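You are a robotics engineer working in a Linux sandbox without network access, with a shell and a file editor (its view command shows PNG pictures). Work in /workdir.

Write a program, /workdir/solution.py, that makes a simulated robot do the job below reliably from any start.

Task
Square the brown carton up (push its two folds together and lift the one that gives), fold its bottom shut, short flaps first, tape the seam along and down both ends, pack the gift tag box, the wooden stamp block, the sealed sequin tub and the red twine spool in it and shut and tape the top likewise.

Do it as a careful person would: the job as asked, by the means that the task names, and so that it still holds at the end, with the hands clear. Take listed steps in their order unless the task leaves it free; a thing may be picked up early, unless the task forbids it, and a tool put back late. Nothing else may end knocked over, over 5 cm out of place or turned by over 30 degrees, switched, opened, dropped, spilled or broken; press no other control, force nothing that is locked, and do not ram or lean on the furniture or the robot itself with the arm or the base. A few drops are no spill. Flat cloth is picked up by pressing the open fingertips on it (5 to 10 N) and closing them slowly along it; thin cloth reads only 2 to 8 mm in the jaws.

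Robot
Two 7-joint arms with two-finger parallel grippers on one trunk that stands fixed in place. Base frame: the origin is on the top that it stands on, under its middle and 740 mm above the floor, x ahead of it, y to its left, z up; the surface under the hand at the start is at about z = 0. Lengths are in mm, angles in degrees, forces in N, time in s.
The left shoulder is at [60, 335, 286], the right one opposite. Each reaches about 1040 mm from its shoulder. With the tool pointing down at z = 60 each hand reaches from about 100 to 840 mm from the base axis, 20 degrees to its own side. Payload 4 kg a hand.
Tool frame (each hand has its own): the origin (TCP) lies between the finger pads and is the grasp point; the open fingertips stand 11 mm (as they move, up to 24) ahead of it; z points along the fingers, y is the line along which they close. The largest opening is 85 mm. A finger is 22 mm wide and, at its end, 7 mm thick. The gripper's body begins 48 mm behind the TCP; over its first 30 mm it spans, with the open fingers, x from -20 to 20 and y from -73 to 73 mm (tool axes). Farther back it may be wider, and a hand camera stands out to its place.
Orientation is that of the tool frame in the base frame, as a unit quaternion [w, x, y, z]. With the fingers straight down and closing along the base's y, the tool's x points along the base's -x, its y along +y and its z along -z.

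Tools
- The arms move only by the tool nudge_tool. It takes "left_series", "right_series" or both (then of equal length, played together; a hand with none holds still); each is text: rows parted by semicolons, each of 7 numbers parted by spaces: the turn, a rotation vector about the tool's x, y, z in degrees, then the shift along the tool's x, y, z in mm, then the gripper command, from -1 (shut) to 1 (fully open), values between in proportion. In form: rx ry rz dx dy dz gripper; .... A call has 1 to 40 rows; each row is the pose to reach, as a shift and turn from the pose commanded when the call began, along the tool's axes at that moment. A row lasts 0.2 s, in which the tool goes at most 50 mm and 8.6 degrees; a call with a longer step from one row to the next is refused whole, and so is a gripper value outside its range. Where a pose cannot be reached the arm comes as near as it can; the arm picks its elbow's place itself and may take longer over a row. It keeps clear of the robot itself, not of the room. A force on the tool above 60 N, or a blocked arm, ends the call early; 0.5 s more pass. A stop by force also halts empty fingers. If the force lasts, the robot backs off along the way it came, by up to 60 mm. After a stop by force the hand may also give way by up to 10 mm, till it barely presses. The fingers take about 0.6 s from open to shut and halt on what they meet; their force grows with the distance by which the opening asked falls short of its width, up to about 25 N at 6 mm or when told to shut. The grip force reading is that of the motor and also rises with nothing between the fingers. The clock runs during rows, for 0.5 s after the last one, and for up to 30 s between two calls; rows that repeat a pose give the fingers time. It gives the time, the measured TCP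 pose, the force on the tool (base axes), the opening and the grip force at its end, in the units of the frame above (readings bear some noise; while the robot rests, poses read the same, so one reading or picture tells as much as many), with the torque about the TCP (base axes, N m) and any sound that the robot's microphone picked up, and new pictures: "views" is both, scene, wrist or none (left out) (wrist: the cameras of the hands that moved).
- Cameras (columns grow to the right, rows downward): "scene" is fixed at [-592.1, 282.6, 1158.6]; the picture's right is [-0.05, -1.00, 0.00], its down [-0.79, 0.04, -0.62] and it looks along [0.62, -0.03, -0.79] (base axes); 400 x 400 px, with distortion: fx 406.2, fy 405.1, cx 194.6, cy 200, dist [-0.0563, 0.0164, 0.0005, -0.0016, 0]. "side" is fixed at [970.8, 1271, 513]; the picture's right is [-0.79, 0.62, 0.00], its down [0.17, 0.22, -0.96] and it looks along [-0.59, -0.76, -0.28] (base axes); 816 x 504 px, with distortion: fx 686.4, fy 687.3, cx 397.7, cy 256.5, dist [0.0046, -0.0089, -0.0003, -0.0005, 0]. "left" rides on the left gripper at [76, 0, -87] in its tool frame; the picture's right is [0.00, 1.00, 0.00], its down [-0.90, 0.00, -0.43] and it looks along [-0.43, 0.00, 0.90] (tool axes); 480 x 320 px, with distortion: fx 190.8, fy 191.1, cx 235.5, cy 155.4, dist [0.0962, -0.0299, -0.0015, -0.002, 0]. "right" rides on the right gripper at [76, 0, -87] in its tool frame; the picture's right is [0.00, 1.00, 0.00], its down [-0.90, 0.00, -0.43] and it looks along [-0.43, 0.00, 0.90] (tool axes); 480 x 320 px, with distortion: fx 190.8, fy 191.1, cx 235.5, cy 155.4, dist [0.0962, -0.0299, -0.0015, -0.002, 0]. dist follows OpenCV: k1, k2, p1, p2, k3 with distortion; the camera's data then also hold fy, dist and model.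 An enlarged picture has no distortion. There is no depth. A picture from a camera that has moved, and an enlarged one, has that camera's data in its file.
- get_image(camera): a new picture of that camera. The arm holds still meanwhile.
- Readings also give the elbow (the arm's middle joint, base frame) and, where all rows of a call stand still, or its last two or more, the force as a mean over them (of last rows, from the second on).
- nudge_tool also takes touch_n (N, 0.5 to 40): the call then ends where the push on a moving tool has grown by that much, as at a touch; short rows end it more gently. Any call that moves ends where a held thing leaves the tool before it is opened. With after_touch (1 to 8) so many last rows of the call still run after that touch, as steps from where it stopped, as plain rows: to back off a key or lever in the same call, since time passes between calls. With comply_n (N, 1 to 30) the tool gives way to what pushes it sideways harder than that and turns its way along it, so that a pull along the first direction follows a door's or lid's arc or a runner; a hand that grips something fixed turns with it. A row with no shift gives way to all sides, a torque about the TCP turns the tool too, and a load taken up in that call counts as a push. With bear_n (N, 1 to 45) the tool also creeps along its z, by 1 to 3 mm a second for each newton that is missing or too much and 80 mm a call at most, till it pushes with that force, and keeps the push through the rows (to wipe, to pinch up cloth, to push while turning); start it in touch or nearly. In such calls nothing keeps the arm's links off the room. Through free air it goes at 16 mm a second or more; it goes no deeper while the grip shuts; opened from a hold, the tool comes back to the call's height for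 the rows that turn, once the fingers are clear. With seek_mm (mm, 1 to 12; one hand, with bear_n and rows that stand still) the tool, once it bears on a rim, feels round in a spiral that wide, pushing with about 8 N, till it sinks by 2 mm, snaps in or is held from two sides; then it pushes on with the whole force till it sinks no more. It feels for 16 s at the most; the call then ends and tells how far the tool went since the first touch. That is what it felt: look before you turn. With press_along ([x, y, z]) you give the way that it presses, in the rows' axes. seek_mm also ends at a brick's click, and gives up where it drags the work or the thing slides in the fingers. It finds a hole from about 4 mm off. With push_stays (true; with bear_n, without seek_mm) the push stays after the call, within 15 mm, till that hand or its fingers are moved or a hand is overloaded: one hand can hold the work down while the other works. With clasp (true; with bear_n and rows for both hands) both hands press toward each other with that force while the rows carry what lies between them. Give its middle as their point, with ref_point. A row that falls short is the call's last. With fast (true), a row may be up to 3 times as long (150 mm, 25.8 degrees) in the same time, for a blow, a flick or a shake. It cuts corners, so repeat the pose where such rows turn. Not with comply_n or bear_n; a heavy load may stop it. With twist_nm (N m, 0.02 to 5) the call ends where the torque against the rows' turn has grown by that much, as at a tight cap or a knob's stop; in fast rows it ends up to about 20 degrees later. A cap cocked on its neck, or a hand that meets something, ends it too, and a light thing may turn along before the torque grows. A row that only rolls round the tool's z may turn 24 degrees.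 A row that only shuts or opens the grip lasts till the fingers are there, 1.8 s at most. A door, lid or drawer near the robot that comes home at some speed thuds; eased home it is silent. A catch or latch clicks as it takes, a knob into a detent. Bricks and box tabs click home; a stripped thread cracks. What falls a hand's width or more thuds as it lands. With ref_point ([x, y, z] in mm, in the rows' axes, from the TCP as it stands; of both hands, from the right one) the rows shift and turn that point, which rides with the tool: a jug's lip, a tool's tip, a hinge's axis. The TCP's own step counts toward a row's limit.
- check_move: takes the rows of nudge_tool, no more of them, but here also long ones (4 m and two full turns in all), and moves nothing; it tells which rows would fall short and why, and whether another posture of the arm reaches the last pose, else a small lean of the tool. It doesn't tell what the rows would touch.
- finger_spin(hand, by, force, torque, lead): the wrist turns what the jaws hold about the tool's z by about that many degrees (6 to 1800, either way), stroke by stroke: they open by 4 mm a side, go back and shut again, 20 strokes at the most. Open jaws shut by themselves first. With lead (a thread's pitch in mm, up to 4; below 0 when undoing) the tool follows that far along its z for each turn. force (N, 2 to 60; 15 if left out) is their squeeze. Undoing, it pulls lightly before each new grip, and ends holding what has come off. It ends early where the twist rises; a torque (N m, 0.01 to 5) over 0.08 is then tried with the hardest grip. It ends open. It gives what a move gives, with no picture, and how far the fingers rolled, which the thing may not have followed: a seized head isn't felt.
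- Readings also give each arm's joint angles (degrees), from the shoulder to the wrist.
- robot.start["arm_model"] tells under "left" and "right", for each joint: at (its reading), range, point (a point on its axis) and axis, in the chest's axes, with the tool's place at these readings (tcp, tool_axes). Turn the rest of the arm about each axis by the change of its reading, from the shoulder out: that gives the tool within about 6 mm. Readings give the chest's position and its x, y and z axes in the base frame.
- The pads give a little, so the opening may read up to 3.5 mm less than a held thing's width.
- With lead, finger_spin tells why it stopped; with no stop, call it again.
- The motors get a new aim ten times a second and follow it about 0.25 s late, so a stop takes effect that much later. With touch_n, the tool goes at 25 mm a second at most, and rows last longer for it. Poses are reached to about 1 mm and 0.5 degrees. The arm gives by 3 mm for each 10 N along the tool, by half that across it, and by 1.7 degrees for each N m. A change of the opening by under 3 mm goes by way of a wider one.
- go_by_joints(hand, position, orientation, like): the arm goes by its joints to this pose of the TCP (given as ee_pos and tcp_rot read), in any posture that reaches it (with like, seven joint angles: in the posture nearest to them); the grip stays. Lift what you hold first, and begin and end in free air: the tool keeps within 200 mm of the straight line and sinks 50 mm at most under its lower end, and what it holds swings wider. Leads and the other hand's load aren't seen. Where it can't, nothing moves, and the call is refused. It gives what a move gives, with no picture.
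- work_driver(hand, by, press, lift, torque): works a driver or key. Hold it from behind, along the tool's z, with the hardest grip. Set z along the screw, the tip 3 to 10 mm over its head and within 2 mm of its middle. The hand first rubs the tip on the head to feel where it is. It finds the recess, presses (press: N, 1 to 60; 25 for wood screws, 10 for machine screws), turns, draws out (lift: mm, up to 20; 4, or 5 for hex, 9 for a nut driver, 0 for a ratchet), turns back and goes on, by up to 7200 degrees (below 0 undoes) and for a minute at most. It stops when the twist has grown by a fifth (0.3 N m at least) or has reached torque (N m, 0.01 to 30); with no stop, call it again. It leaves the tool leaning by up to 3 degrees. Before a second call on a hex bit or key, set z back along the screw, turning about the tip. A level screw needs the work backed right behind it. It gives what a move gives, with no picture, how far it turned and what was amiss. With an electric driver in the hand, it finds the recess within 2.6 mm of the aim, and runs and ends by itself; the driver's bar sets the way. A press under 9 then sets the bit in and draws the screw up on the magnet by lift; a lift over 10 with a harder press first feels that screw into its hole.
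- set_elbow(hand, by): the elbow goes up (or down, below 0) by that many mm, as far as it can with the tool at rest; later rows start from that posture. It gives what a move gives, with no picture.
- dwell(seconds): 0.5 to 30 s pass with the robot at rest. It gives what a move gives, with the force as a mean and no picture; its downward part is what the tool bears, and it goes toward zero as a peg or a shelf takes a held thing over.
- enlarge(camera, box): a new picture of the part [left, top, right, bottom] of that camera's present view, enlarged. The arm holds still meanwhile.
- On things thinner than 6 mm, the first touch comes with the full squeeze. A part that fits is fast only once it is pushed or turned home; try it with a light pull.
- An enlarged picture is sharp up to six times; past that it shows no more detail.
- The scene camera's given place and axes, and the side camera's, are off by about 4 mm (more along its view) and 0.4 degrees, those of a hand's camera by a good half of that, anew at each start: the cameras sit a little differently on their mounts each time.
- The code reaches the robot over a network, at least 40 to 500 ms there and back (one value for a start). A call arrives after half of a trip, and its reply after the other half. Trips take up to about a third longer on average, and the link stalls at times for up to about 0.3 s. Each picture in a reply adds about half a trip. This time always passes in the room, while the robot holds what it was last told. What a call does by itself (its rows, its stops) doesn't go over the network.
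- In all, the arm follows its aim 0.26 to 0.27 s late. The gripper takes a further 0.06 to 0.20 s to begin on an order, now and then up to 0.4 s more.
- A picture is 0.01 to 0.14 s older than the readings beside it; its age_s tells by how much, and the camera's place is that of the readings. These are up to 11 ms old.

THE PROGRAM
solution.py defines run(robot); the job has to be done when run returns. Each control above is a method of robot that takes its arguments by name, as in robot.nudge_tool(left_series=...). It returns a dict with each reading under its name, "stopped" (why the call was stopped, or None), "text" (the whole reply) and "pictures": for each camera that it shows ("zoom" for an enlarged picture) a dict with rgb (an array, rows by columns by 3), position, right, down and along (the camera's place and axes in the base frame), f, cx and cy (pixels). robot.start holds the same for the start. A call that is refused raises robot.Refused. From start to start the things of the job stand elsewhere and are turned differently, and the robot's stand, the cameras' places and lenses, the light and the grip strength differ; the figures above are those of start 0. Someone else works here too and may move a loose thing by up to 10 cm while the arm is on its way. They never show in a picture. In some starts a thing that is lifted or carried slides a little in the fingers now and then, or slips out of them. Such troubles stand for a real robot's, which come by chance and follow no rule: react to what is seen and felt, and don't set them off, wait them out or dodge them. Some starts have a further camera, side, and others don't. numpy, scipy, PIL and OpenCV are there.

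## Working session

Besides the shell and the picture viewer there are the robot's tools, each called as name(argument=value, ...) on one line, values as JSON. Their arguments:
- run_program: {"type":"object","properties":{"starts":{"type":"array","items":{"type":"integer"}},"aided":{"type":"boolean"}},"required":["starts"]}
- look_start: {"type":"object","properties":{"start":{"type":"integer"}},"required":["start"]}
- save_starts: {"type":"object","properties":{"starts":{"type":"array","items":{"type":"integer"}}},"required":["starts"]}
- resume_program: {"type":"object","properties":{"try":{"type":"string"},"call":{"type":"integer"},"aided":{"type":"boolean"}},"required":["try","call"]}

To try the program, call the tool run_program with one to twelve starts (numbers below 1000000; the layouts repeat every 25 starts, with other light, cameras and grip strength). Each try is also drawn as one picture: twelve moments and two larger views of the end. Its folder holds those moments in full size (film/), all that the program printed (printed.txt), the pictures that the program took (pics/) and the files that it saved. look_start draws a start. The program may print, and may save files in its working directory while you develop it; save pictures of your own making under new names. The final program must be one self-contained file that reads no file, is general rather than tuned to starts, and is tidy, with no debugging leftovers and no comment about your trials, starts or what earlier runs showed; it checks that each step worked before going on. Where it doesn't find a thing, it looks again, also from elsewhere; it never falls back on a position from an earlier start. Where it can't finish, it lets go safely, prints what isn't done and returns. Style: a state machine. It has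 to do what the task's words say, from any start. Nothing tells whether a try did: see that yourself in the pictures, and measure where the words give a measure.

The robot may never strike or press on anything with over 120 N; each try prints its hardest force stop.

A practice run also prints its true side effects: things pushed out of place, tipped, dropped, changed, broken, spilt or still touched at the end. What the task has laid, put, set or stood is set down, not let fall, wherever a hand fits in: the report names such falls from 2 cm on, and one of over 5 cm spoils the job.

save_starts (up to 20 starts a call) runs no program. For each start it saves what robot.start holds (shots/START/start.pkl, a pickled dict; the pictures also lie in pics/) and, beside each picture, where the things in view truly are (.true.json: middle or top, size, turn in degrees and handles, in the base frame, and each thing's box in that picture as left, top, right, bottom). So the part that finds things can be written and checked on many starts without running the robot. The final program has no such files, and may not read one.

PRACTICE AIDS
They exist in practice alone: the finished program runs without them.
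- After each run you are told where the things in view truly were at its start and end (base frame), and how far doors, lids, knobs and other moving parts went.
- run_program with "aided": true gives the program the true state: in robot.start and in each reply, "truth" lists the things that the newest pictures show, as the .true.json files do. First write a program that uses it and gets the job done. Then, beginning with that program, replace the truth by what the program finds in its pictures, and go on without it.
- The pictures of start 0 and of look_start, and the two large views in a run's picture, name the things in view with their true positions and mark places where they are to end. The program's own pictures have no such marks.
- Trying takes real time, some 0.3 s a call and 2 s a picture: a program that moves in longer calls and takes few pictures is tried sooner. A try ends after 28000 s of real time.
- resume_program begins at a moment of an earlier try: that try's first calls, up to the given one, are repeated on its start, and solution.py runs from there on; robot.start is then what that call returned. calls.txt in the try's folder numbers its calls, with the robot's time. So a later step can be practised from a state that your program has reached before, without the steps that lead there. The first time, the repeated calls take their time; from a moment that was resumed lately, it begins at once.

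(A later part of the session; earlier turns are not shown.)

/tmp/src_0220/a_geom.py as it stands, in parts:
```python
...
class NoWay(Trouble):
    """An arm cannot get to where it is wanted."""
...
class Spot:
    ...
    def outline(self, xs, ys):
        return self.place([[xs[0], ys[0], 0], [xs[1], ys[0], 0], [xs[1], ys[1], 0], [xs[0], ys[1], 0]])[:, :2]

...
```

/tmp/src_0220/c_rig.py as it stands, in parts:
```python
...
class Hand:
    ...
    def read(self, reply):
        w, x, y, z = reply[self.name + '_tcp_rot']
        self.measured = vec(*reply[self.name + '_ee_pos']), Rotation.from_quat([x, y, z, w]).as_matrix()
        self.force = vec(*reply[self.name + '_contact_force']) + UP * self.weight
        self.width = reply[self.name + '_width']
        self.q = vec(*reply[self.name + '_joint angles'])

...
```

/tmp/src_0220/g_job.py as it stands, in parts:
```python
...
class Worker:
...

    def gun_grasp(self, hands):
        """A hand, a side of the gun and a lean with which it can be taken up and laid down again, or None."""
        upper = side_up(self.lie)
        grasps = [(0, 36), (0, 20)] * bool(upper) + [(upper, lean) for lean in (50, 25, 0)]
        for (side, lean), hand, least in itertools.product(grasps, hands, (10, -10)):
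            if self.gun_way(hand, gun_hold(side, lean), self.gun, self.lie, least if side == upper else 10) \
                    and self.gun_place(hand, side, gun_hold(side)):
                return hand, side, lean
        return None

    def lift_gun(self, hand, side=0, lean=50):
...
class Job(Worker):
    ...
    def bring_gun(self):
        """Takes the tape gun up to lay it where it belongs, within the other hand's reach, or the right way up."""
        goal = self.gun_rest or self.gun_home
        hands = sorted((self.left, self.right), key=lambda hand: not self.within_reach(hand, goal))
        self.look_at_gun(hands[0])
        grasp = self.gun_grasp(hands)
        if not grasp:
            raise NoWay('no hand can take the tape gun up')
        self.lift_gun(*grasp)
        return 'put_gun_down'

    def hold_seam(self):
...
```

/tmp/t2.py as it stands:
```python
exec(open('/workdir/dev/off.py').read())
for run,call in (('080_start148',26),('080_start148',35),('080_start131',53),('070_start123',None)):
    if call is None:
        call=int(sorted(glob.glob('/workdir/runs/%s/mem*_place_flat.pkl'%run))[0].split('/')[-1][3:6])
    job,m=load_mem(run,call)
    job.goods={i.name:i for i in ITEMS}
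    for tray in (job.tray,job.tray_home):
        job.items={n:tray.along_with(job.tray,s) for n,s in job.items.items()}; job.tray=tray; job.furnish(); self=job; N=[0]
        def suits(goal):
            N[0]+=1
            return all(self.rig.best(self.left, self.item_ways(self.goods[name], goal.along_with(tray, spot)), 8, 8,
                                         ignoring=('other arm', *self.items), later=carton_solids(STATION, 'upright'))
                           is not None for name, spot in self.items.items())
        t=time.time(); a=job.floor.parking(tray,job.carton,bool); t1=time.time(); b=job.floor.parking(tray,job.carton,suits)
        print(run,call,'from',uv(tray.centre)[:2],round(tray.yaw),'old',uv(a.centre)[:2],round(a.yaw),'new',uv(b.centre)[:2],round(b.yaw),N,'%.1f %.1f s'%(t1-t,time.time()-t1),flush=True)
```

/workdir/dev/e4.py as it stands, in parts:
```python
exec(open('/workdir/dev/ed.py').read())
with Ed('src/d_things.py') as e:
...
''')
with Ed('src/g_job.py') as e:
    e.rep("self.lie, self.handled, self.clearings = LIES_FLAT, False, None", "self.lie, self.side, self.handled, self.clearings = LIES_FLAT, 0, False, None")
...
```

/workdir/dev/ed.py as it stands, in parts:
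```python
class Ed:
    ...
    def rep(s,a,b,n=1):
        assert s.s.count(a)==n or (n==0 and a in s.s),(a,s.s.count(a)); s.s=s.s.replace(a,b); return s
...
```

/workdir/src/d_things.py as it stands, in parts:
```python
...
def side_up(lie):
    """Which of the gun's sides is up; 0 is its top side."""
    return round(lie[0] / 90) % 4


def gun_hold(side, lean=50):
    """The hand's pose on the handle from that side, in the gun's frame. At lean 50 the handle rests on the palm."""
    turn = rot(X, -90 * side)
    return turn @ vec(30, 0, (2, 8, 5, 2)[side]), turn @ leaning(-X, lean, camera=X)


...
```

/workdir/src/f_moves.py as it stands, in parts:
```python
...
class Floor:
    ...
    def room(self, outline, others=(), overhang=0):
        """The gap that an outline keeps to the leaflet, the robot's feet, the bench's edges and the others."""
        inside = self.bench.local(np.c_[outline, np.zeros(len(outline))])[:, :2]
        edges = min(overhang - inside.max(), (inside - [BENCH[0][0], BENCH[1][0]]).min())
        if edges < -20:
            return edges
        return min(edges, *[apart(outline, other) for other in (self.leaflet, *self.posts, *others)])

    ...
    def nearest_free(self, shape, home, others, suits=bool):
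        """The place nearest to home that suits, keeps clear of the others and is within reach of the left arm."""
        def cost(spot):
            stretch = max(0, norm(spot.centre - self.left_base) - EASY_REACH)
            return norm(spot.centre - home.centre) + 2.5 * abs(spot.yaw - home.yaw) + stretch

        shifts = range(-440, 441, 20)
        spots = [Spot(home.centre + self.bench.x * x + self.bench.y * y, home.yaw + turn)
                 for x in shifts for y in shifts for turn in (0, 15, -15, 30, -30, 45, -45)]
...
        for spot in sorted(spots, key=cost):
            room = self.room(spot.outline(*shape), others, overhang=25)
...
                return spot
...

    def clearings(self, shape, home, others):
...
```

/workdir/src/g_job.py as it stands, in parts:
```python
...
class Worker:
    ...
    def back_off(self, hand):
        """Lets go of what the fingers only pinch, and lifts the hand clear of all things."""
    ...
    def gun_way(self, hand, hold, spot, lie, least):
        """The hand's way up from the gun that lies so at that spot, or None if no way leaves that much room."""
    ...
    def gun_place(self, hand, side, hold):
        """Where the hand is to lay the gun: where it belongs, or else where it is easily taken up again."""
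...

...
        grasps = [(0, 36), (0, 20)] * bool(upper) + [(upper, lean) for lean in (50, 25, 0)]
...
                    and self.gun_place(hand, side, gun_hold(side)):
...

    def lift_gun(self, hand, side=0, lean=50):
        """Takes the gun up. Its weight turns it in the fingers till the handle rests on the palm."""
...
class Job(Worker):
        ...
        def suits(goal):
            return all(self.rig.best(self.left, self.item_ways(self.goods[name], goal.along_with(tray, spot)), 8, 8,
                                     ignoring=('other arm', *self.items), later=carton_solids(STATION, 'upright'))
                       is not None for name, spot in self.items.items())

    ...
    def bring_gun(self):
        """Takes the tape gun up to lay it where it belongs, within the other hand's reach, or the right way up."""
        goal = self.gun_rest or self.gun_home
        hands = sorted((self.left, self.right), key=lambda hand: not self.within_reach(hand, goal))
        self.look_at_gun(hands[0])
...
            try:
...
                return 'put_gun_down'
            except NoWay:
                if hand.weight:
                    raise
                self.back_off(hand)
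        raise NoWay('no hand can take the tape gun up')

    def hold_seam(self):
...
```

```bash
cd /workdir && python3 - <<'E'
exec(open('/workdir/dev/ed.py').read())
with Ed('src/f_moves.py') as e:
    e.rep('''        enough, best = min(10, self.room(home.outline(*shape), overhang=25)), (-math.inf, home)
''','''        enough, tight = min(10, self.room(home.outline(*shape), overhang=25)), []
''')
    e.rep('''            if room >= min(enough, best[0] + 2) and suits(spot):
                best = room, spot
                if room >= enough:
                    break
        return best[1]
''','''            if room < enough:
                tight.append((room // 3, spot))
            elif suits(spot):
                return spot
        tight = [spot for _, spot in sorted(tight, key=lambda entry: -entry[0])[:40]]
        return next(filter(suits, tight), tight[0])
''')
with Ed('src/g_job.py') as e:
    e.rep('''    def gun_grasp(self, hands):
        """A hand, a side of the gun and a lean with which it can be taken up and laid down again, or None."""
        upper = side_up(self.lie)
        grasps = [(0, 36), (0, 20)] * bool(upper) + [(upper, lean) for lean in (50, 25, 0)]
        for (side, lean), hand, least in itertools.product(grasps, hands, (10, -10)):
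            if self.gun_way(hand, gun_hold(side, lean), self.gun, self.lie, least if side == upper else 10) \\
                    and self.gun_place(hand, side, gun_hold(side)):
                return hand, side, lean
        return None
''','''    def gun_grasps(self, hands):
        """Each hand, side of the gun and lean with which it can be taken up and laid down again, the best first."""
        upper, offered = side_up(self.lie), []
        grasps = [(0, 36), (0, 20)] * bool(upper) + [(upper, lean) for lean in (50, 25, 0)]
        for least, (side, lean), hand in itertools.product((10, 0, -10) if upper else (-10,), grasps, hands):
            if (hand, side, lean) not in offered and (side == upper or least >= 0) \\
                    and self.gun_way(hand, gun_hold(side, lean), self.gun, self.lie, least) \\
                    and self.gun_place(hand, side, gun_hold(side)):
                offered.append((hand, side, lean))
                yield offered[-1]
''')
    e.rep('''        grasp = self.gun_grasp(hands)
        if not grasp:
            raise NoWay('no hand can take the tape gun up')
        self.lift_gun(*grasp)
        return 'put_gun_down'
''','''        for hand, side, lean in self.gun_grasps(hands):
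            try:
                self.lift_gun(hand, side, lean)
                return 'put_gun_down'
            except NoWay:
                if hand.weight:
                    raise
                self.back_off(hand)
        raise NoWay('no hand can take the tape gun up')
''')
E
sed -i "s/('080_start148',37),//; s/('080_start131',58),//" /tmp/t2.py; timeout 200 python3 /tmp/t2.py
python3 dev/build.py from=080_start136:406 tries=4; ls runs/080_start136/mem406*
```

```text
080_start148 26 from [496.1 254.3] -6 old [496.2 339.1] -6 new [496.2 339.1] -6 [1] 0.5 0.8 s
080_start148 26 from [382.7  31.3] -6 old [496.3 342.3] -6 new [496.3 342.3] -6 [1] 2.3 2.4 s
080_start148 35 from [448.2 366.3] 9 old [448.2 366.3] 9 new [476.5 366.3] -6 [3] 0.4 4.4 s
080_start148 35 from [382.7  31.3] -6 old [496.3 342.3] -6 new [496.3 342.3] -6 [1] 2.4 2.4 s
080_start131 53 from [571.2 283.2] -8 old [557.2 297.5] -8 new [557.2 297.5] -8 [1] 0.4 0.7 s
080_start131 53 from [370.6  30.7] 37 old [571.2 283.2] -8 new [571.2 283.2] -8 [1] 3.6 3.8 s
070_start123 32 from [502.1 354.6] -6 old [502.1 354.6] -6 new [502.1 354.6] -6 [1] 0.4 0.6 s
070_start123 32 from [382.9  29.9] -6 old [498.4 340.1] -6 new [498.4 340.1] -6 [1] 2.2 2.8 s
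runs/080_start136/mem406_bring_gun.pkl
runs/080_start136/mem406_bring_gun.pkl
```

```bash
cd /workdir && python3 dev/build.py final && python3 -m pyflakes solution.py 2>&1 | head; wc solution.py; awk 'length>120' solution.py | head -3; rm -rf /tmp/src_0340; cp -r src /tmp/src_0340
```

```text
python3.13: No module named pyflakes
  2471  15653 128097 solution.py
```

run_program(starts=[201,206,209,210,212,213,214,216,219,220,223,224])

```text
start 201: the program ran to its end; ended at 1554 s after 522 calls; force stops 0; side effects: none; picture: runs/081_start201/film.png
truly, at the start (base frame, mm): brown carton middle [158.0, 198.0, 2.0], turned -152.0 degrees; gift tag box middle [536.0, 421.0, 20.0], turned -93.0 degrees; brown carton inside top [137.0, 237.0, 79.0], turned -152.0 degrees; wooden stamp block middle [372.0, 485.0, 16.0], turned -100.0 degrees; sealed sequin tub middle [367.0, 392.0, 29.0], turned -96.0 degrees; red twine spool middle [450.0, 421.0, 34.0], turned 84.0 degrees; carton leaflet middle [313.0, -52.0, 133.0], turned -124.0 degrees; order tray middle [446.0, 431.0, 5.0], turned -96.0 degrees; brown carton left bottom flap middle [150.0, 289.0, 8.0], turned to 0.0 degrees (shut 90.0, open 0.0)
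truly, at the end (base frame, mm): brown carton middle [259.0, 180.0, 52.0], turned -139.0 degrees; gift tag box middle [247.0, 270.0, 23.0], turned -138.0 degrees; brown carton inside top [209.0, 238.0, 8.0], turned -139.0 degrees; wooden stamp block middle [249.0, 271.0, 51.0], turned 132.0 degrees; sealed sequin tub middle [144.0, 178.0, 32.0], turned -78.0 degrees; red twine spool middle [185.0, 216.0, 36.0], turned 69.0 degrees; brown carton left top flap middle [263.0, 283.0, 99.0], turned to 89.9 degrees (shut 90.0, open 0.0); order tray middle [443.0, 428.0, 5.0], turned -96.0 degrees; brown carton left wall middle [291.0, 309.0, 52.0], turned to 87.4 degrees (shut 90.0, open 0.0); carton leaflet middle [314.0, -52.0, 133.0], turned -125.0 degrees; brown carton front top flap middle [234.0, 209.0, 103.0], turned to 90.3 degrees (shut 90.0, open 0.0); brown carton back top flap middle [179.0, 263.0, 103.0], turned to 90.1 degrees (shut 90.0, open 0.0); brown carton left bottom flap middle [263.0, 283.0, 5.0], turned to 89.7 degrees (shut 90.0, open 0.0); brown carton back wall middle [154.0, 291.0, 52.0], turned to 92.6 degrees (shut 90.0, open 0.0); brown carton front bottom flap middle [234.0, 209.0, 2.0], turned to 90.0 degrees (shut 90.0, open 0.0); brown carton back bottom flap middle [179.0, 263.0, 2.0], turned to 90.0 degrees (shut 90.0, open 0.0)
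truly, parts that move: brown carton left bottom flap turns from 90 (shut) to 0 (open) degrees: 0 at the start, 0 to 128.9 on the way, 89.7 at the end; brown carton left top flap turns from 90 (shut) to 0 (open) degrees: 0 at the start, 0 to 114.3 on the way, 89.9 at the end; brown carton left wall turns from 90 (shut) to 0 (open) degrees: 2 at the start, 2 to 135.1 on the way, 87.4 at the end; brown carton front top flap turns from 90 (shut) to 0 (open) degrees: 0 at the start, -0.1 to 90.3 on the way, 90.3 at the end; brown carton back wall turns from 90 (shut) to 0 (open) degrees: 178 at the start, 45 to 178 on the way, 92.6 at the end; brown carton front bottom flap turns from 90 (shut) to 0 (open) degrees: 0 at the start, 0 to 90.1 on the way, 90 at the end; brown carton back top flap turns from 90 (shut) to 0 (open) degrees: 0 at the start, -2.6 to 90.3 on the way, 90.1 at the end; brown carton back bottom flap turns from 90 (shut) to 0 (open) degrees: 0 at the start, 0 to 90.3 on the way, 90 at the end
The carton is packed, shut and taped.

start 206: the program ran to its end; ended at 1606 s after 575 calls; force stops 0; side effects: none; picture: runs/081_start206/film.png
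truly, at the start (base frame, mm): brown carton middle [165.0, -130.0, 2.0], turned -100.0 degrees; gift tag box middle [340.0, 172.0, 20.0], turned -140.0 degrees; brown carton inside top [121.0, -122.0, 79.0], turned -100.0 degrees; wooden stamp block middle [274.0, 335.0, 16.0], turned -147.0 degrees; sealed sequin tub middle [203.0, 275.0, 29.0], turned -143.0 degrees; red twine spool middle [281.0, 234.0, 34.0], turned 37.0 degrees; carton leaflet middle [461.0, -212.0, 133.0], turned -97.0 degrees; order tray middle [286.0, 244.0, 5.0], turned -143.0 degrees; brown carton left top flap middle [255.0, -111.0, 8.0], turned to 0.0 degrees (shut 90.0, open 0.0); brown carton front top flap middle [252.0, -146.0, 2.0], turned to 0.0 degrees (shut 90.0, open 0.0); brown carton left wall middle [171.0, -96.0, 8.0], turned to 2.0 degrees (shut 90.0, open 0.0); brown carton back top flap middle [225.0, -294.0, 11.0], turned to 0.0 degrees (shut 90.0, open 0.0)
truly, at the end (base frame, mm): brown carton middle [245.0, -75.0, 52.0], turned -137.0 degrees; gift tag box middle [228.0, 17.0, 23.0], turned -137.0 degrees; brown carton inside top [193.0, -19.0, 8.0], turned -137.0 degrees; wooden stamp block middle [233.0, 17.0, 51.0], turned -136.0 degrees; sealed sequin tub middle [127.0, -83.0, 32.0], turned 165.0 degrees; red twine spool middle [168.0, -41.0, 36.0], turned -18.0 degrees; brown carton back top flap middle [162.0, 5.0, 103.0], turned to 90.2 degrees (shut 90.0, open 0.0); brown carton front top flap middle [219.0, -47.0, 103.0], turned to 90.3 degrees (shut 90.0, open 0.0); order tray middle [282.0, 237.0, 5.0], turned -143.0 degrees; brown carton left top flap middle [245.0, 28.0, 99.0], turned to 90.0 degrees (shut 90.0, open 0.0); brown carton right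 top flap middle [135.0, -70.0, 99.0], turned to 90.0 degrees (shut 90.0, open 0.0); brown carton left wall middle [272.0, 55.0, 52.0], turned to 87.4 degrees (shut 90.0, open 0.0); brown carton back wall middle [136.0, 33.0, 52.0], turned to 92.6 degrees (shut 90.0, open 0.0); brown carton right wall middle [108.0, -97.0, 52.0], turned to 87.4 degrees (shut 90.0, open 0.0); brown carton left bottom flap middle [245.0, 28.0, 5.0], turned to 89.7 degrees (shut 90.0, open 0.0); brown carton back bottom flap middle [162.0, 5.0, 2.0], turned to 90.0 degrees (shut 90.0, open 0.0)
truly, parts that move: brown carton left top flap turns from 90 (shut) to 0 (open) degrees: 0 at the start, 0 to 114.2 on the way, 90 at the end; brown carton front top flap turns from 90 (shut) to 0 (open) degrees: 0 at the start, -0.9 to 90.3 on the way, 90.3 at the end; brown carton left wall turns from 90 (shut) to 0 (open) degrees: 2 at the start, 2 to 135.1 on the way, 87.4 at the end; brown carton back top flap turns from 90 (shut) to 0 (open) degrees: 0 at the start, -2.8 to 90.3 on the way, 90.2 at the end; brown carton left bottom flap turns from 90 (shut) to 0 (open) degrees: 0 at the start, 0 to 135.5 on the way, 89.7 at the end; brown carton front bottom flap turns from 90 (shut) to 0 (open) degrees: 0 at the start, 0 to 90.3 on the way, 90 at the end; brown carton back wall turns from 90 (shut) to 0 (open) degrees: 178 at the start, 45 to 178 on the way, 92.6 at the end; brown carton back bottom flap turns from 90 (shut) to 0 (open) degrees: 0 at the start, -0.5 to 90.4 on the way, 90 at the end
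The carton is packed, shut and taped.

start 209: the program ran to its end; ended at 1114 s after 456 calls; force stops 0; side effects: none; picture: runs/081_start209/film.png
truly, at the start (base frame, mm): brown carton middle [113.0, 198.0, 2.0], turned -135.0 degrees; gift tag box middle [458.0, 421.0, 20.0], turned -116.0 degrees; brown carton inside top [82.0, 230.0, 79.0], turned -135.0 degrees; wooden stamp block middle [332.0, 543.0, 16.0], turned -123.0 degrees; sealed sequin tub middle [291.0, 459.0, 29.0], turned -119.0 degrees; red twine spool middle [379.0, 453.0, 34.0], turned 61.0 degrees; carton leaflet middle [325.0, -14.0, 133.0], turned -135.0 degrees; order tray middle [380.0, 465.0, 5.0], turned -119.0 degrees
truly, at the end (base frame, mm): brown carton middle [321.0, 166.0, 52.0], turned -138.0 degrees; gift tag box middle [307.0, 258.0, 23.0], turned -138.0 degrees; brown carton inside top [270.0, 223.0, 8.0], turned -138.0 degrees; wooden stamp block middle [310.0, 259.0, 51.0], turned 132.0 degrees; sealed sequin tub middle [201.0, 164.0, 32.0], turned -109.0 degrees; red twine spool middle [245.0, 201.0, 36.0], turned 44.0 degrees; brown carton left top flap middle [323.0, 269.0, 99.0], turned to 90.0 degrees (shut 90.0, open 0.0); order tray middle [372.0, 462.0, 5.0], turned -119.0 degrees; brown carton left wall middle [350.0, 296.0, 52.0], turned to 87.4 degrees (shut 90.0, open 0.0); brown carton back top flap middle [239.0, 248.0, 103.0], turned to 90.2 degrees (shut 90.0, open 0.0); carton leaflet middle [325.0, -14.0, 133.0], turned -135.0 degrees; brown carton front top flap middle [296.0, 195.0, 103.0], turned to 90.3 degrees (shut 90.0, open 0.0); brown carton back wall middle [214.0, 276.0, 52.0], turned to 92.6 degrees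 (shut 90.0, open 0.0); brown carton left bottom flap middle [323.0, 269.0, 5.0], turned to 89.7 degrees (shut 90.0, open 0.0); brown carton right top flap middle [212.0, 173.0, 99.0], turned to 90.0 degrees (shut 90.0, open 0.0); brown carton back bottom flap middle [239.0, 248.0, 2.0], turned to 90.0 degrees (shut 90.0, open 0.0)
truly, parts that move: brown carton left top flap turns from 90 (shut) to 0 (open) degrees: 0 at the start, 0 to 113.7 on the way, 90 at the end; brown carton left wall turns from 90 (shut) to 0 (open) degrees: 2 at the start, 2 to 135 on the way, 87.4 at the end; brown carton front top flap turns from 90 (shut) to 0 (open) degrees: 0 at the start, -1 to 90.3 on the way, 90.3 at the end; brown carton left bottom flap turns from 90 (shut) to 0 (open) degrees: 0 at the start, 0 to 131.7 on the way, 89.7 at the end; brown carton back top flap turns from 90 (shut) to 0 (open) degrees: 0 at the start, -2.8 to 90.3 on the way, 90.2 at the end; brown carton back wall turns from 90 (shut) to 0 (open) degrees: 178 at the start, 45 to 178 on the way, 92.6 at the end; brown carton front bottom flap turns from 90 (shut) to 0 (open) degrees: 0 at the start, 0 to 90.3 on the way, 90 at the end; brown carton right bottom flap turns from 90 (shut) to 0 (open) degrees: -0 at the start, -0 to 135.7 on the way, 89.7 at the end
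The carton is packed, shut and taped.

start 210: the program ran to its end; ended at 1244 s after 499 calls; force stops 0; side effects: none; picture: runs/081_start210/film.png
truly, at the start (base frame, mm): brown carton middle [98.0, 208.0, 2.0], turned -137.0 degrees; gift tag box middle [502.0, 478.0, 20.0], turned -144.0 degrees; brown carton inside top [67.0, 241.0, 79.0], turned -137.0 degrees; wooden stamp block middle [446.0, 645.0, 16.0], turned -151.0 degrees; sealed sequin tub middle [372.0, 590.0, 29.0], turned -147.0 degrees; red twine spool middle [447.0, 544.0, 34.0], turned 33.0 degrees; carton leaflet middle [280.0, -10.0, 133.0], turned -135.0 degrees; order tray middle [453.0, 553.0, 5.0], turned -147.0 degrees
truly, at the end (base frame, mm): brown carton middle [287.0, 204.0, 52.0], turned -138.0 degrees; gift tag box middle [273.0, 293.0, 23.0], turned -137.0 degrees; brown carton inside top [236.0, 261.0, 8.0], turned -138.0 degrees; wooden stamp block middle [276.0, 295.0, 51.0], turned 132.0 degrees; sealed sequin tub middle [172.0, 199.0, 32.0], turned -167.0 degrees; red twine spool middle [212.0, 238.0, 36.0], turned 47.0 degrees; brown carton front top flap middle [262.0, 232.0, 103.0], turned to 90.3 degrees (shut 90.0, open 0.0); brown carton right top flap middle [178.0, 210.0, 99.0], turned to 90.0 degrees (shut 90.0, open 0.0); brown carton back top flap middle [205.0, 285.0, 103.0], turned to 90.2 degrees (shut 90.0, open 0.0); brown carton left top flap middle [289.0, 307.0, 99.0], turned to 90.0 degrees (shut 90.0, open 0.0); brown carton right wall middle [151.0, 183.0, 52.0], turned to 87.5 degrees (shut 90.0, open 0.0); brown carton back wall middle [179.0, 313.0, 52.0], turned to 92.5 degrees (shut 90.0, open 0.0);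 carton leaflet middle [286.0, -18.0, 133.0], turned -137.0 degrees; brown carton front bottom flap middle [262.0, 232.0, 2.0], turned to 90.0 degrees (shut 90.0, open 0.0); order tray middle [445.0, 546.0, 5.0], turned -146.0 degrees; brown carton left wall middle [316.0, 334.0, 52.0], turned to 87.5 degrees (shut 90.0, open 0.0)
truly, parts that move: brown carton left top flap turns from 90 (shut) to 0 (open) degrees: 0 at the start, 0 to 112.7 on the way, 90 at the end; brown carton left wall turns from 90 (shut) to 0 (open) degrees: 2 at the start, 2 to 135.1 on the way, 87.5 at the end; brown carton front top flap turns from 90 (shut) to 0 (open) degrees: 0 at the start, -0.2 to 90.3 on the way, 90.3 at the end; brown carton back top flap turns from 90 (shut) to 0 (open) degrees: 0 at the start, -2.9 to 90.3 on the way, 90.2 at the end; brown carton left bottom flap turns from 90 (shut) to 0 (open) degrees: 0 at the start, 0 to 130 on the way, 89.7 at the end; brown carton back wall turns from 90 (shut) to 0 (open) degrees: 178 at the start, 45 to 178 on the way, 92.5 at the end; brown carton front bottom flap turns from 90 (shut) to 0 (open) degrees: 0 at the start, 0 to 90.3 on the way, 90 at the end; brown carton back bottom flap turns from 90 (shut) to 0 (open) degrees: 0 at the start, -0.7 to 90.3 on the way, 90 at the end
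The carton is packed, shut and taped.

start 212: the program ran to its end; ended at 1349 s after 516 calls; force stops 0; side effects: none; picture: runs/081_start212/film.png
truly, at the start (base frame, mm): brown carton middle [113.0, 198.0, 2.0], turned -135.0 degrees; gift tag box middle [383.0, 548.0, 20.0], turned -2.0 degrees; brown carton inside top [82.0, 230.0, 79.0], turned -135.0 degrees; wooden stamp block middle [323.0, 382.0, 16.0], turned -9.0 degrees; sealed sequin tub middle [416.0, 379.0, 29.0], turned -5.0 degrees; red twine spool middle [385.0, 462.0, 34.0], turned 175.0 degrees; order tray middle [375.0, 458.0, 5.0], turned -5.0 degrees; carton leaflet middle [325.0, -14.0, 133.0], turned -135.0 degrees
truly, at the end (base frame, mm): brown carton middle [273.0, 125.0, 52.0], turned -139.0 degrees; gift tag box middle [258.0, 216.0, 23.0], turned 42.0 degrees; brown carton inside top [222.0, 182.0, 8.0], turned -139.0 degrees; wooden stamp block middle [258.0, 225.0, 51.0], turned -48.0 degrees; sealed sequin tub middle [158.0, 125.0, 32.0], turned -17.0 degrees; red twine spool middle [197.0, 160.0, 37.0], turned 162.0 degrees; carton leaflet middle [325.0, -14.0, 133.0], turned -135.0 degrees; order tray middle [378.0, 457.0, 5.0], turned -5.0 degrees; brown carton left top flap middle [276.0, 228.0, 99.0], turned to 90.0 degrees (shut 90.0, open 0.0); brown carton left wall middle [303.0, 254.0, 52.0], turned to 87.4 degrees (shut 90.0, open 0.0); brown carton front top flap middle [248.0, 153.0, 103.0], turned to 90.3 degrees (shut 90.0, open 0.0); brown carton back top flap middle [192.0, 207.0, 103.0], turned to 90.0 degrees (shut 90.0, open 0.0); brown carton right top flap middle [164.0, 133.0, 99.0], turned to 90.0 degrees (shut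 90.0, open 0.0); brown carton left bottom flap middle [276.0, 228.0, 5.0], turned to 89.7 degrees (shut 90.0, open 0.0); brown carton back wall middle [167.0, 236.0, 52.0], turned to 92.6 degrees (shut 90.0, open 0.0); brown carton front bottom flap middle [248.0, 153.0, 2.0], turned to 90.0 degrees (shut 90.0, open 0.0)
truly, parts that move: brown carton left top flap turns from 90 (shut) to 0 (open) degrees: 0 at the start, 0 to 114.7 on the way, 90 at the end; brown carton left wall turns from 90 (shut) to 0 (open) degrees: 2 at the start, 2 to 135.1 on the way, 87.4 at the end; brown carton front top flap turns from 90 (shut) to 0 (open) degrees: 0 at the start, 0 to 90.3 on the way, 90.3 at the end; brown carton left bottom flap turns from 90 (shut) to 0 (open) degrees: 0 at the start, 0 to 135.6 on the way, 89.7 at the end; brown carton back top flap turns from 90 (shut) to 0 (open) degrees: 0 at the start, -2.2 to 90.3 on the way, 90 at the end; brown carton back wall turns from 90 (shut) to 0 (open) degrees: 178 at the start, 45 to 178 on the way, 92.6 at the end; brown carton front bottom flap turns from 90 (shut) to 0 (open) degrees: 0 at the start, 0 to 90.4 on the way, 90 at the end; brown carton right bottom flap turns from 90 (shut) to 0 (open) degrees: -0 at the start, -0 to 131.4 on the way, 89.7 at the end
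centre_carton: a pose is out of reach
centre_carton: a pose is out of reach
centre_carton: a pose is out of reach
The carton is packed, shut and taped.

start 213: the program ran to its end; ended at 1349 s after 498 calls; force stops 0; side effects: none; picture: runs/081_start213/film.png
truly, at the start (base frame, mm): brown carton middle [113.0, 198.0, 2.0], turned -135.0 degrees; gift tag box middle [307.0, 579.0, 20.0], turned 48.0 degrees; brown carton inside top [82.0, 230.0, 79.0], turned -135.0 degrees; wooden stamp block middle [396.0, 427.0, 16.0], turned 41.0 degrees; sealed sequin tub middle [458.0, 497.0, 29.0], turned 45.0 degrees; red twine spool middle [375.0, 526.0, 34.0], turned -135.0 degrees; carton leaflet middle [325.0, -14.0, 133.0], turned -135.0 degrees; order tray middle [371.0, 515.0, 5.0], turned 45.0 degrees
truly, at the end (base frame, mm): brown carton middle [348.0, 195.0, 52.0], turned -138.0 degrees; gift tag box middle [334.0, 286.0, 23.0], turned 42.0 degrees; brown carton inside top [297.0, 252.0, 8.0], turned -138.0 degrees; wooden stamp block middle [335.0, 289.0, 51.0], turned 42.0 degrees; sealed sequin tub middle [229.0, 195.0, 32.0], turned 41.0 degrees; red twine spool middle [272.0, 232.0, 36.0], turned -137.0 degrees; brown carton right top flap middle [238.0, 202.0, 99.0], turned to 90.0 degrees (shut 90.0, open 0.0); brown carton back top flap middle [266.0, 277.0, 103.0], turned to 90.1 degrees (shut 90.0, open 0.0); brown carton front top flap middle [322.0, 223.0, 103.0], turned to 90.3 degrees (shut 90.0, open 0.0); brown carton right wall middle [210.0, 176.0, 52.0], turned to 87.4 degrees (shut 90.0, open 0.0); brown carton left top flap middle [350.0, 298.0, 99.0], turned to 90.0 degrees (shut 90.0, open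 0.0); brown carton back wall middle [241.0, 305.0, 52.0], turned to 92.6 degrees (shut 90.0, open 0.0); brown carton right bottom flap middle [238.0, 202.0, 5.0], turned to 89.7 degrees (shut 90.0, open 0.0); order tray middle [368.0, 521.0, 5.0], turned 45.0 degrees; brown carton back bottom flap middle [266.0, 277.0, 2.0], turned to 90.0 degrees (shut 90.0, open 0.0); brown carton front bottom flap middle [322.0, 223.0, 2.0], turned to 90.0 degrees (shut 90.0, open 0.0)
truly, parts that move: brown carton left top flap turns from 90 (shut) to 0 (open) degrees: 0 at the start, 0 to 111.3 on the way, 90 at the end; brown carton left wall turns from 90 (shut) to 0 (open) degrees: 2 at the start, 2 to 135 on the way, 87.4 at the end; brown carton front top flap turns from 90 (shut) to 0 (open) degrees: 0 at the start, -0.2 to 90.3 on the way, 90.3 at the end; brown carton left bottom flap turns from 90 (shut) to 0 (open) degrees: 0 at the start, 0 to 134.9 on the way, 89.7 at the end; brown carton back top flap turns from 90 (shut) to 0 (open) degrees: 0 at the start, -2.3 to 90.3 on the way, 90.1 at the end; brown carton back wall turns from 90 (shut) to 0 (open) degrees: 178 at the start, 45 to 178 on the way, 92.6 at the end; brown carton front bottom flap turns from 90 (shut) to 0 (open) degrees: 0 at the start, 0 to 90.3 on the way, 90 at the end; brown carton right bottom flap turns from 90 (shut) to 0 (open) degrees: -0 at the start, -0 to 131.7 on the way, 89.7 at the end
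put_gun_down: the load slipped out of the fingers
The carton is packed, shut and taped.

start 214: the program ran to its end; ended at 1430 s after 613 calls; force stops 0; side effects: order tray was pushed out of place; picture: runs/081_start214/film.png
truly, at the start (base frame, mm): brown carton middle [155.0, 193.0, 2.0], turned -120.0 degrees; gift tag box middle [474.0, 425.0, 20.0], turned -146.0 degrees; brown carton inside top [116.0, 216.0, 79.0], turned -120.0 degrees; wooden stamp block middle [425.0, 594.0, 16.0], turned -153.0 degrees; sealed sequin tub middle [348.0, 542.0, 29.0], turned -149.0 degrees; red twine spool middle [421.0, 493.0, 34.0], turned 31.0 degrees; carton leaflet middle [367.0, -6.0, 133.0], turned -126.0 degrees; order tray middle [427.0, 502.0, 5.0], turned -149.0 degrees; brown carton back top flap middle [156.0, 19.0, 11.0], turned to 0.0 degrees (shut 90.0, open 0.0)
truly, at the end (base frame, mm): brown carton middle [370.0, 228.0, 52.0], turned -137.0 degrees; gift tag box middle [353.0, 320.0, 23.0], turned -137.0 degrees; brown carton inside top [317.0, 284.0, 8.0], turned -137.0 degrees; wooden stamp block middle [357.0, 319.0, 51.0], turned 133.0 degrees; sealed sequin tub middle [254.0, 220.0, 33.0], turned -165.0 degrees; red twine spool middle [300.0, 260.0, 36.0], turned 42.0 degrees; brown carton right top flap middle [235.0, 205.0, 138.0], turned to 1.5 degrees (shut 90.0, open 0.0); brown carton back top flap middle [262.0, 333.0, 142.0], turned to 4.5 degrees (shut 90.0, open 0.0); brown carton front top flap middle [371.0, 227.0, 141.0], turned to -1.0 degrees (shut 90.0, open 0.0); brown carton right wall middle [234.0, 205.0, 53.0], turned to 87.5 degrees (shut 90.0, open 0.0); brown carton left top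 flap middle [396.0, 358.0, 138.0], turned to 1.4 degrees (shut 90.0, open 0.0); brown carton right bottom flap middle [260.0, 232.0, 6.0], turned to 89.7 degrees (shut 90.0, open 0.0); carton leaflet middle [367.0, -6.0, 133.0], turned -126.0 degrees; brown carton back wall middle [260.0, 335.0, 53.0], turned to 92.5 degrees (shut 90.0, open 0.0); brown carton left wall middle [396.0, 359.0, 53.0], turned to 87.5 degrees (shut 90.0, open 0.0); brown carton back bottom flap middle [286.0, 308.0, 2.0], turned to 89.7 degrees (shut 90.0, open 0.0)
truly, parts that move: brown carton back top flap turns from 90 (shut) to 0 (open) degrees: 0 at the start, -2.6 to 18.5 on the way, 4.5 at the end; brown carton left top flap turns from 90 (shut) to 0 (open) degrees: 0 at the start, 0 to 2.5 on the way, 1.4 at the end; brown carton front top flap turns from 90 (shut) to 0 (open) degrees: 0 at the start, -3.2 to 1.7 on the way, -1 at the end; brown carton left wall turns from 90 (shut) to 0 (open) degrees: 2 at the start, 2 to 135.1 on the way, 87.5 at the end; brown carton left bottom flap turns from 90 (shut) to 0 (open) degrees: 0 at the start, 0 to 132.5 on the way, 89.7 at the end; brown carton back wall turns from 90 (shut) to 0 (open) degrees: 178 at the start, 45 to 178 on the way, 92.5 at the end; brown carton front bottom flap turns from 90 (shut) to 0 (open) degrees: 0 at the start, 0 to 90.4 on the way, 89.8 at the end; brown carton back bottom flap turns from 90 (shut) to 0 (open) degrees: 0 at the start, -0.6 to 90.4 on the way, 89.7 at the end
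check_tape: the tape is not seen all along the bottom seam and down its ends
Not done: shutting and taping its top; putting the tape gun and the tray back

start 216: the program ran to its end; ended at 1289 s after 505 calls; force stops 0; side effects: none; picture: runs/081_start216/film.png
truly, at the start (base frame, mm): brown carton middle [101.0, 151.0, 2.0], turned -147.0 degrees; gift tag box middle [472.0, 479.0, 20.0], turned -65.0 degrees; brown carton inside top [76.0, 189.0, 79.0], turned -147.0 degrees; wooden stamp block middle [297.0, 459.0, 16.0], turned -72.0 degrees; sealed sequin tub middle [336.0, 374.0, 29.0], turned -68.0 degrees; red twine spool middle [397.0, 439.0, 34.0], turned 112.0 degrees; order tray middle [388.0, 446.0, 5.0], turned -68.0 degrees; carton leaflet middle [293.0, -38.0, 133.0], turned -122.0 degrees
truly, at the end (base frame, mm): brown carton middle [253.0, 148.0, 52.0], turned -139.0 degrees; gift tag box middle [240.0, 240.0, 23.0], turned -138.0 degrees; brown carton inside top [203.0, 206.0, 8.0], turned -139.0 degrees; wooden stamp block middle [244.0, 239.0, 51.0], turned -139.0 degrees; sealed sequin tub middle [137.0, 147.0, 32.0], turned -46.0 degrees; red twine spool middle [178.0, 185.0, 36.0], turned 131.0 degrees; carton leaflet middle [294.0, -41.0, 133.0], turned -131.0 degrees; order tray middle [383.0, 436.0, 5.0], turned -68.0 degrees; brown carton left top flap middle [257.0, 251.0, 99.0], turned to 90.0 degrees (shut 90.0, open 0.0); brown carton left wall middle [285.0, 277.0, 52.0], turned to 87.4 degrees (shut 90.0, open 0.0); brown carton back top flap middle [173.0, 231.0, 103.0], turned to 90.2 degrees (shut 90.0, open 0.0); brown carton front top flap middle [228.0, 177.0, 103.0], turned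 to 90.3 degrees (shut 90.0, open 0.0); brown carton left bottom flap middle [257.0, 251.0, 5.0], turned to 89.7 degrees (shut 90.0, open 0.0); brown carton back wall middle [147.0, 259.0, 52.0], turned to 92.6 degrees (shut 90.0, open 0.0); brown carton back bottom flap middle [173.0, 231.0, 2.0], turned to 90.0 degrees (shut 90.0, open 0.0); brown carton front bottom flap middle [228.0, 177.0, 2.0], turned to 90.0 degrees (shut 90.0, open 0.0)
truly, parts that move: brown carton left wall turns from 90 (shut) to 0 (open) degrees: 2 at the start, 2 to 135.1 on the way, 87.4 at the end; brown carton left top flap turns from 90 (shut) to 0 (open) degrees: 0 at the start, 0 to 112.6 on the way, 90 at the end; brown carton front top flap turns from 90 (shut) to 0 (open) degrees: 0 at the start, -0.2 to 90.3 on the way, 90.3 at the end; brown carton left bottom flap turns from 90 (shut) to 0 (open) degrees: 0 at the start, 0 to 137.3 on the way, 89.7 at the end; brown carton front bottom flap turns from 90 (shut) to 0 (open) degrees: 0 at the start, 0 to 90.3 on the way, 90 at the end; brown carton back wall turns from 90 (shut) to 0 (open) degrees: 178 at the start, 45 to 178 on the way, 92.6 at the end; brown carton back top flap turns from 90 (shut) to 0 (open) degrees: 0 at the start, -3.3 to 90.4 on the way, 90.2 at the end; brown carton back bottom flap turns from 90 (shut) to 0 (open) degrees: 0 at the start, -0.2 to 90.4 on the way, 90 at the end
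tape: the roller does not meet the carton
The carton is packed, shut and taped.

start 219: the program ran to its end; ended at 1211 s after 456 calls; force stops 0; side effects: none; picture: runs/081_start219/film.png
truly, at the start (base frame, mm): brown carton middle [113.0, 198.0, 2.0], turned -135.0 degrees; gift tag box middle [311.0, 314.0, 20.0], turned 179.0 degrees; brown carton inside top [82.0, 230.0, 79.0], turned -135.0 degrees; wooden stamp block middle [368.0, 481.0, 16.0], turned 172.0 degrees; sealed sequin tub middle [275.0, 482.0, 29.0], turned 176.0 degrees; red twine spool middle [307.0, 399.0, 34.0], turned -4.0 degrees; carton leaflet middle [325.0, -14.0, 133.0], turned -135.0 degrees; order tray middle [317.0, 404.0, 5.0], turned 176.0 degrees
truly, at the end (base frame, mm): brown carton middle [225.0, 64.0, 52.0], turned -138.0 degrees; gift tag box middle [210.0, 154.0, 23.0], turned -137.0 degrees; brown carton inside top [174.0, 121.0, 8.0], turned -138.0 degrees; wooden stamp block middle [212.0, 157.0, 51.0], turned 132.0 degrees; sealed sequin tub middle [108.0, 58.0, 32.0], turned 162.0 degrees; red twine spool middle [150.0, 100.0, 36.0], turned -18.0 degrees; order tray middle [318.0, 405.0, 5.0], turned 176.0 degrees; brown carton left top flap middle [227.0, 168.0, 99.0], turned to 90.0 degrees (shut 90.0, open 0.0); carton leaflet middle [325.0, -14.0, 133.0], turned -135.0 degrees; brown carton left wall middle [254.0, 194.0, 52.0], turned to 87.6 degrees (shut 90.0, open 0.0); brown carton back top flap middle [143.0, 146.0, 103.0], turned to 90.1 degrees (shut 90.0, open 0.0); brown carton left bottom flap middle [227.0, 168.0, 5.0], turned to 89.7 degrees (shut 90.0, open 0.0); brown carton front top flap middle [200.0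, 93.0, 103.0], turned to 90.3 degrees (shut 90.0, open 0.0); brown carton back wall middle [118.0, 174.0, 52.0], turned to 92.4 degrees (shut 90.0, open 0.0); brown carton back bottom flap middle [143.0, 146.0, 2.0], turned to 90.0 degrees (shut 90.0, open 0.0)
truly, parts that move: brown carton left top flap turns from 90 (shut) to 0 (open) degrees: 0 at the start, 0 to 117.2 on the way, 90 at the end; brown carton left wall turns from 90 (shut) to 0 (open) degrees: 2 at the start, 2 to 135.1 on the way, 87.6 at the end; brown carton front top flap turns from 90 (shut) to 0 (open) degrees: 0 at the start, -0.2 to 90.3 on the way, 90.3 at the end; brown carton left bottom flap turns from 90 (shut) to 0 (open) degrees: 0 at the start, 0 to 137.1 on the way, 89.7 at the end; brown carton back top flap turns from 90 (shut) to 0 (open) degrees: 0 at the start, -3.9 to 90.3 on the way, 90.1 at the end; brown carton back wall turns from 90 (shut) to 0 (open) degrees: 178 at the start, 45 to 178 on the way, 92.4 at the end; brown carton front bottom flap turns from 90 (shut) to 0 (open) degrees: 0 at the start, 0 to 90.4 on the way, 90 at the end; brown carton back bottom flap turns from 90 (shut) to 0 (open) degrees: 0 at the start, -0.3 to 90.3 on the way, 90 at the end
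The carton is packed, shut and taped.

start 220: the program ran to its end; ended at 1221 s after 452 calls; force stops 0; side effects: none; picture: runs/081_start220/film.png
truly, at the start (base frame, mm): brown carton middle [113.0, 198.0, 2.0], turned -135.0 degrees; gift tag box middle [452.0, 543.0, 20.0], turned -24.0 degrees; brown carton inside top [82.0, 230.0, 79.0], turned -135.0 degrees; wooden stamp block middle [334.0, 413.0, 16.0], turned -31.0 degrees; sealed sequin tub middle [419.0, 374.0, 29.0], turned -27.0 degrees; red twine spool middle [422.0, 463.0, 34.0], turned 153.0 degrees; order tray middle [411.0, 463.0, 5.0], turned -27.0 degrees; carton leaflet middle [325.0, -14.0, 133.0], turned -135.0 degrees
truly, at the end (base frame, mm): brown carton middle [313.0, 149.0, 52.0], turned -137.0 degrees; gift tag box middle [294.0, 239.0, 23.0], turned 44.0 degrees; brown carton inside top [260.0, 205.0, 8.0], turned -137.0 degrees; wooden stamp block middle [300.0, 241.0, 51.0], turned -137.0 degrees; sealed sequin tub middle [194.0, 142.0, 32.0], turned -16.0 degrees; red twine spool middle [236.0, 182.0, 36.0], turned 161.0 degrees; order tray middle [412.0, 460.0, 5.0], turned -28.0 degrees; carton leaflet middle [325.0, -14.0, 133.0], turned -135.0 degrees; brown carton left top flap middle [313.0, 252.0, 99.0], turned to 89.9 degrees (shut 90.0, open 0.0); brown carton left wall middle [339.0, 280.0, 52.0], turned to 87.4 degrees (shut 90.0, open 0.0); brown carton back top flap middle [229.0, 229.0, 103.0], turned to 90.1 degrees (shut 90.0, open 0.0); brown carton front top flap middle [287.0, 177.0, 103.0], turned to 90.3 degrees (shut 90.0, open 0.0); brown carton left bottom flap middle [313.0, 252.0, 5.0], turned to 89.7 degrees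 (shut 90.0, open 0.0); brown carton back wall middle [203.0, 256.0, 52.0], turned to 92.6 degrees (shut 90.0, open 0.0); brown carton back bottom flap middle [229.0, 229.0, 2.0], turned to 90.0 degrees (shut 90.0, open 0.0); brown carton front bottom flap middle [287.0, 177.0, 2.0], turned to 90.0 degrees (shut 90.0, open 0.0)
truly, parts that move: brown carton left top flap turns from 90 (shut) to 0 (open) degrees: 0 at the start, 0 to 113.7 on the way, 89.9 at the end; brown carton front top flap turns from 90 (shut) to 0 (open) degrees: 0 at the start, -0.2 to 90.3 on the way, 90.3 at the end; brown carton left wall turns from 90 (shut) to 0 (open) degrees: 2 at the start, 2 to 135.1 on the way, 87.4 at the end; brown carton left bottom flap turns from 90 (shut) to 0 (open) degrees: 0 at the start, 0 to 133.6 on the way, 89.7 at the end; brown carton back top flap turns from 90 (shut) to 0 (open) degrees: 0 at the start, -4.2 to 90.3 on the way, 90.1 at the end; brown carton back wall turns from 90 (shut) to 0 (open) degrees: 178 at the start, 45 to 178 on the way, 92.6 at the end; brown carton front bottom flap turns from 90 (shut) to 0 (open) degrees: 0 at the start, 0 to 90.3 on the way, 90 at the end; brown carton back bottom flap turns from 90 (shut) to 0 (open) degrees: 0 at the start, -0.6 to 90.3 on the way, 90 at the end
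The carton is packed, shut and taped.

start 223: the program ran to its end; ended at 1938 s after 739 calls; force stops 0; side effects: order tray was pushed out of place; picture: runs/081_start223/film.png
truly, at the start (base frame, mm): brown carton middle [151.0, -161.0, 2.0], turned -84.0 degrees; gift tag box middle [289.0, 165.0, 20.0], turned 177.0 degrees; brown carton inside top [106.0, -165.0, 79.0], turned -84.0 degrees; wooden stamp block middle [352.0, 329.0, 16.0], turned 170.0 degrees; sealed sequin tub middle [259.0, 334.0, 29.0], turned 174.0 degrees; red twine spool middle [288.0, 251.0, 34.0], turned -6.0 degrees; carton leaflet middle [408.0, -210.0, 133.0], turned -78.0 degrees; order tray middle [299.0, 255.0, 5.0], turned 174.0 degrees; brown carton back top flap middle [254.0, -301.0, 11.0], turned to 0.0 degrees (shut 90.0, open 0.0); brown carton front top flap middle [239.0, -152.0, 2.0], turned to 0.0 degrees (shut 90.0, open 0.0); brown carton left top flap middle [232.0, -118.0, 8.0], turned to 0.0 degrees (shut 90.0, open 0.0); brown carton back wall middle [166.0, -310.0, 11.0], turned to 178.0 degrees (shut 90.0, open 0.0)
truly, at the end (base frame, mm): brown carton middle [131.0, 72.0, 53.0], turned -166.0 degrees; gift tag box middle [159.0, 163.0, 23.0], turned -166.0 degrees; brown carton inside top [112.0, 147.0, 8.0], turned -166.0 degrees; wooden stamp block middle [164.0, 159.0, 51.0], turned 105.0 degrees; sealed sequin tub middle [24.0, 123.0, 33.0], turned 133.0 degrees; red twine spool middle [81.0, 139.0, 37.0], turned -47.0 degrees; carton leaflet middle [408.0, -210.0, 133.0], turned -78.0 degrees; brown carton back top flap middle [96.0, 183.0, 104.0], turned to 89.4 degrees (shut 90.0, open 0.0); brown carton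 left top flap middle [180.0, 163.0, 100.0], turned to 89.7 degrees (shut 90.0, open 0.0); brown carton back wall middle [86.0, 220.0, 52.0], turned to 92.6 degrees (shut 90.0, open 0.0); brown carton front top flap middle [121.0, 110.0, 104.0], turned to 89.9 degrees (shut 90.0, open 0.0); brown carton right top flap middle [37.0, 129.0, 100.0], turned to 89.7 degrees (shut 90.0, open 0.0)
truly, parts that move: brown carton back top flap turns from 90 (shut) to 0 (open) degrees: 0 at the start, -3.3 to 90.3 on the way, 89.4 at the end; brown carton front top flap turns from 90 (shut) to 0 (open) degrees: 0 at the start, -0.4 to 90.3 on the way, 89.9 at the end; brown carton left top flap turns from 90 (shut) to 0 (open) degrees: 0 at the start, 0 to 113 on the way, 89.7 at the end; brown carton back wall turns from 90 (shut) to 0 (open) degrees: 178 at the start, 45 to 178 on the way, 92.6 at the end; brown carton left wall turns from 90 (shut) to 0 (open) degrees: 2 at the start, 2 to 135 on the way, 87.4 at the end; brown carton left bottom flap turns from 90 (shut) to 0 (open) degrees: 0 at the start, 0 to 132.5 on the way, 89.7 at the end; brown carton front bottom flap turns from 90 (shut) to 0 (open) degrees: 0 at the start, 0 to 90.3 on the way, 89.8 at the end; brown carton back bottom flap turns from 90 (shut) to 0 (open) degrees: 0 at the start, 0 to 90.3 on the way, 89.8 at the end
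make_way: stopped in row 15 (right hand): the arm was blocked (hand on something outside)
make_way: cannot find the carton
make_way: cannot find the carton
make_way: cannot find the carton
make_way: cannot find the carton
make_way: cannot find the carton
make_way: cannot find the carton
Not done: putting the tape gun and the tray back

start 224: the program ran to its end; ended at 1295 s after 465 calls; force stops 0; side effects: none; picture: runs/081_start224/film.png
truly, at the start (base frame, mm): brown carton middle [90.0, 164.0, 2.0], turned -121.0 degrees; gift tag box middle [340.0, 475.0, 20.0], turned 86.0 degrees; brown carton inside top [52.0, 187.0, 79.0], turned -121.0 degrees; wooden stamp block middle [503.0, 409.0, 16.0], turned 79.0 degrees; sealed sequin tub middle [510.0, 502.0, 29.0], turned 83.0 degrees; red twine spool middle [425.0, 475.0, 34.0], turned -97.0 degrees; carton leaflet middle [319.0, -50.0, 133.0], turned -133.0 degrees; order tray middle [429.0, 464.0, 5.0], turned 83.0 degrees; brown carton back top flap middle [90.0, -10.0, 11.0], turned to 0.0 degrees (shut 90.0, open 0.0)
truly, at the end (base frame, mm): brown carton middle [349.0, 167.0, 52.0], turned -139.0 degrees; gift tag box middle [336.0, 257.0, 23.0], turned 41.0 degrees; brown carton inside top [299.0, 225.0, 8.0], turned -139.0 degrees; wooden stamp block middle [337.0, 259.0, 51.0], turned 42.0 degrees; sealed sequin tub middle [232.0, 166.0, 32.0], turned 42.0 degrees; red twine spool middle [274.0, 204.0, 36.0], turned -139.0 degrees; brown carton back top flap middle [269.0, 250.0, 103.0], turned to 90.1 degrees (shut 90.0, open 0.0); brown carton front top flap middle [324.0, 196.0, 103.0], turned to 90.3 degrees (shut 90.0, open 0.0); brown carton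 left top flap middle [353.0, 270.0, 99.0], turned to 90.0 degrees (shut 90.0, open 0.0); brown carton back wall middle [244.0, 279.0, 52.0], turned to 92.2 degrees (shut 90.0, open 0.0); order tray middle [428.0, 462.0, 5.0], turned 83.0 degrees; brown carton left wall middle [381.0, 297.0, 52.0], turned to 87.8 degrees (shut 90.0, open 0.0); brown carton front bottom flap middle [324.0, 196.0, 2.0], turned to 90.0 degrees (shut 90.0, open 0.0); brown carton left bottom flap middle [353.0, 270.0, 5.0], turned to 89.7 degrees (shut 90.0, open 0.0); carton leaflet middle [319.0, -50.0, 133.0], turned -133.0 degrees
truly, parts that move: brown carton back top flap turns from 90 (shut) to 0 (open) degrees: 0 at the start, 0 to 90.3 on the way, 90.1 at the end; brown carton left top flap turns from 90 (shut) to 0 (open) degrees: 0 at the start, 0 to 114.5 on the way, 90 at the end; brown carton left wall turns from 90 (shut) to 0 (open) degrees: 2 at the start, 2 to 135.1 on the way, 87.8 at the end; brown carton front top flap turns from 90 (shut) to 0 (open) degrees: 0 at the start, -0.2 to 90.3 on the way, 90.3 at the end; brown carton left bottom flap turns from 90 (shut) to 0 (open) degrees: 0 at the start, 0 to 136.7 on the way, 89.7 at the end; brown carton front bottom flap turns from 90 (shut) to 0 (open) degrees: 0 at the start, 0 to 90.4 on the way, 90 at the end; brown carton back wall turns from 90 (shut) to 0 (open) degrees: 178 at the start, 45 to 178 on the way, 92.2 at the end; brown carton back bottom flap turns from 90 (shut) to 0 (open) degrees: 0 at the start, 0 to 90.4 on the way, 90 at the end
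The carton is packed, shut and taped.
```

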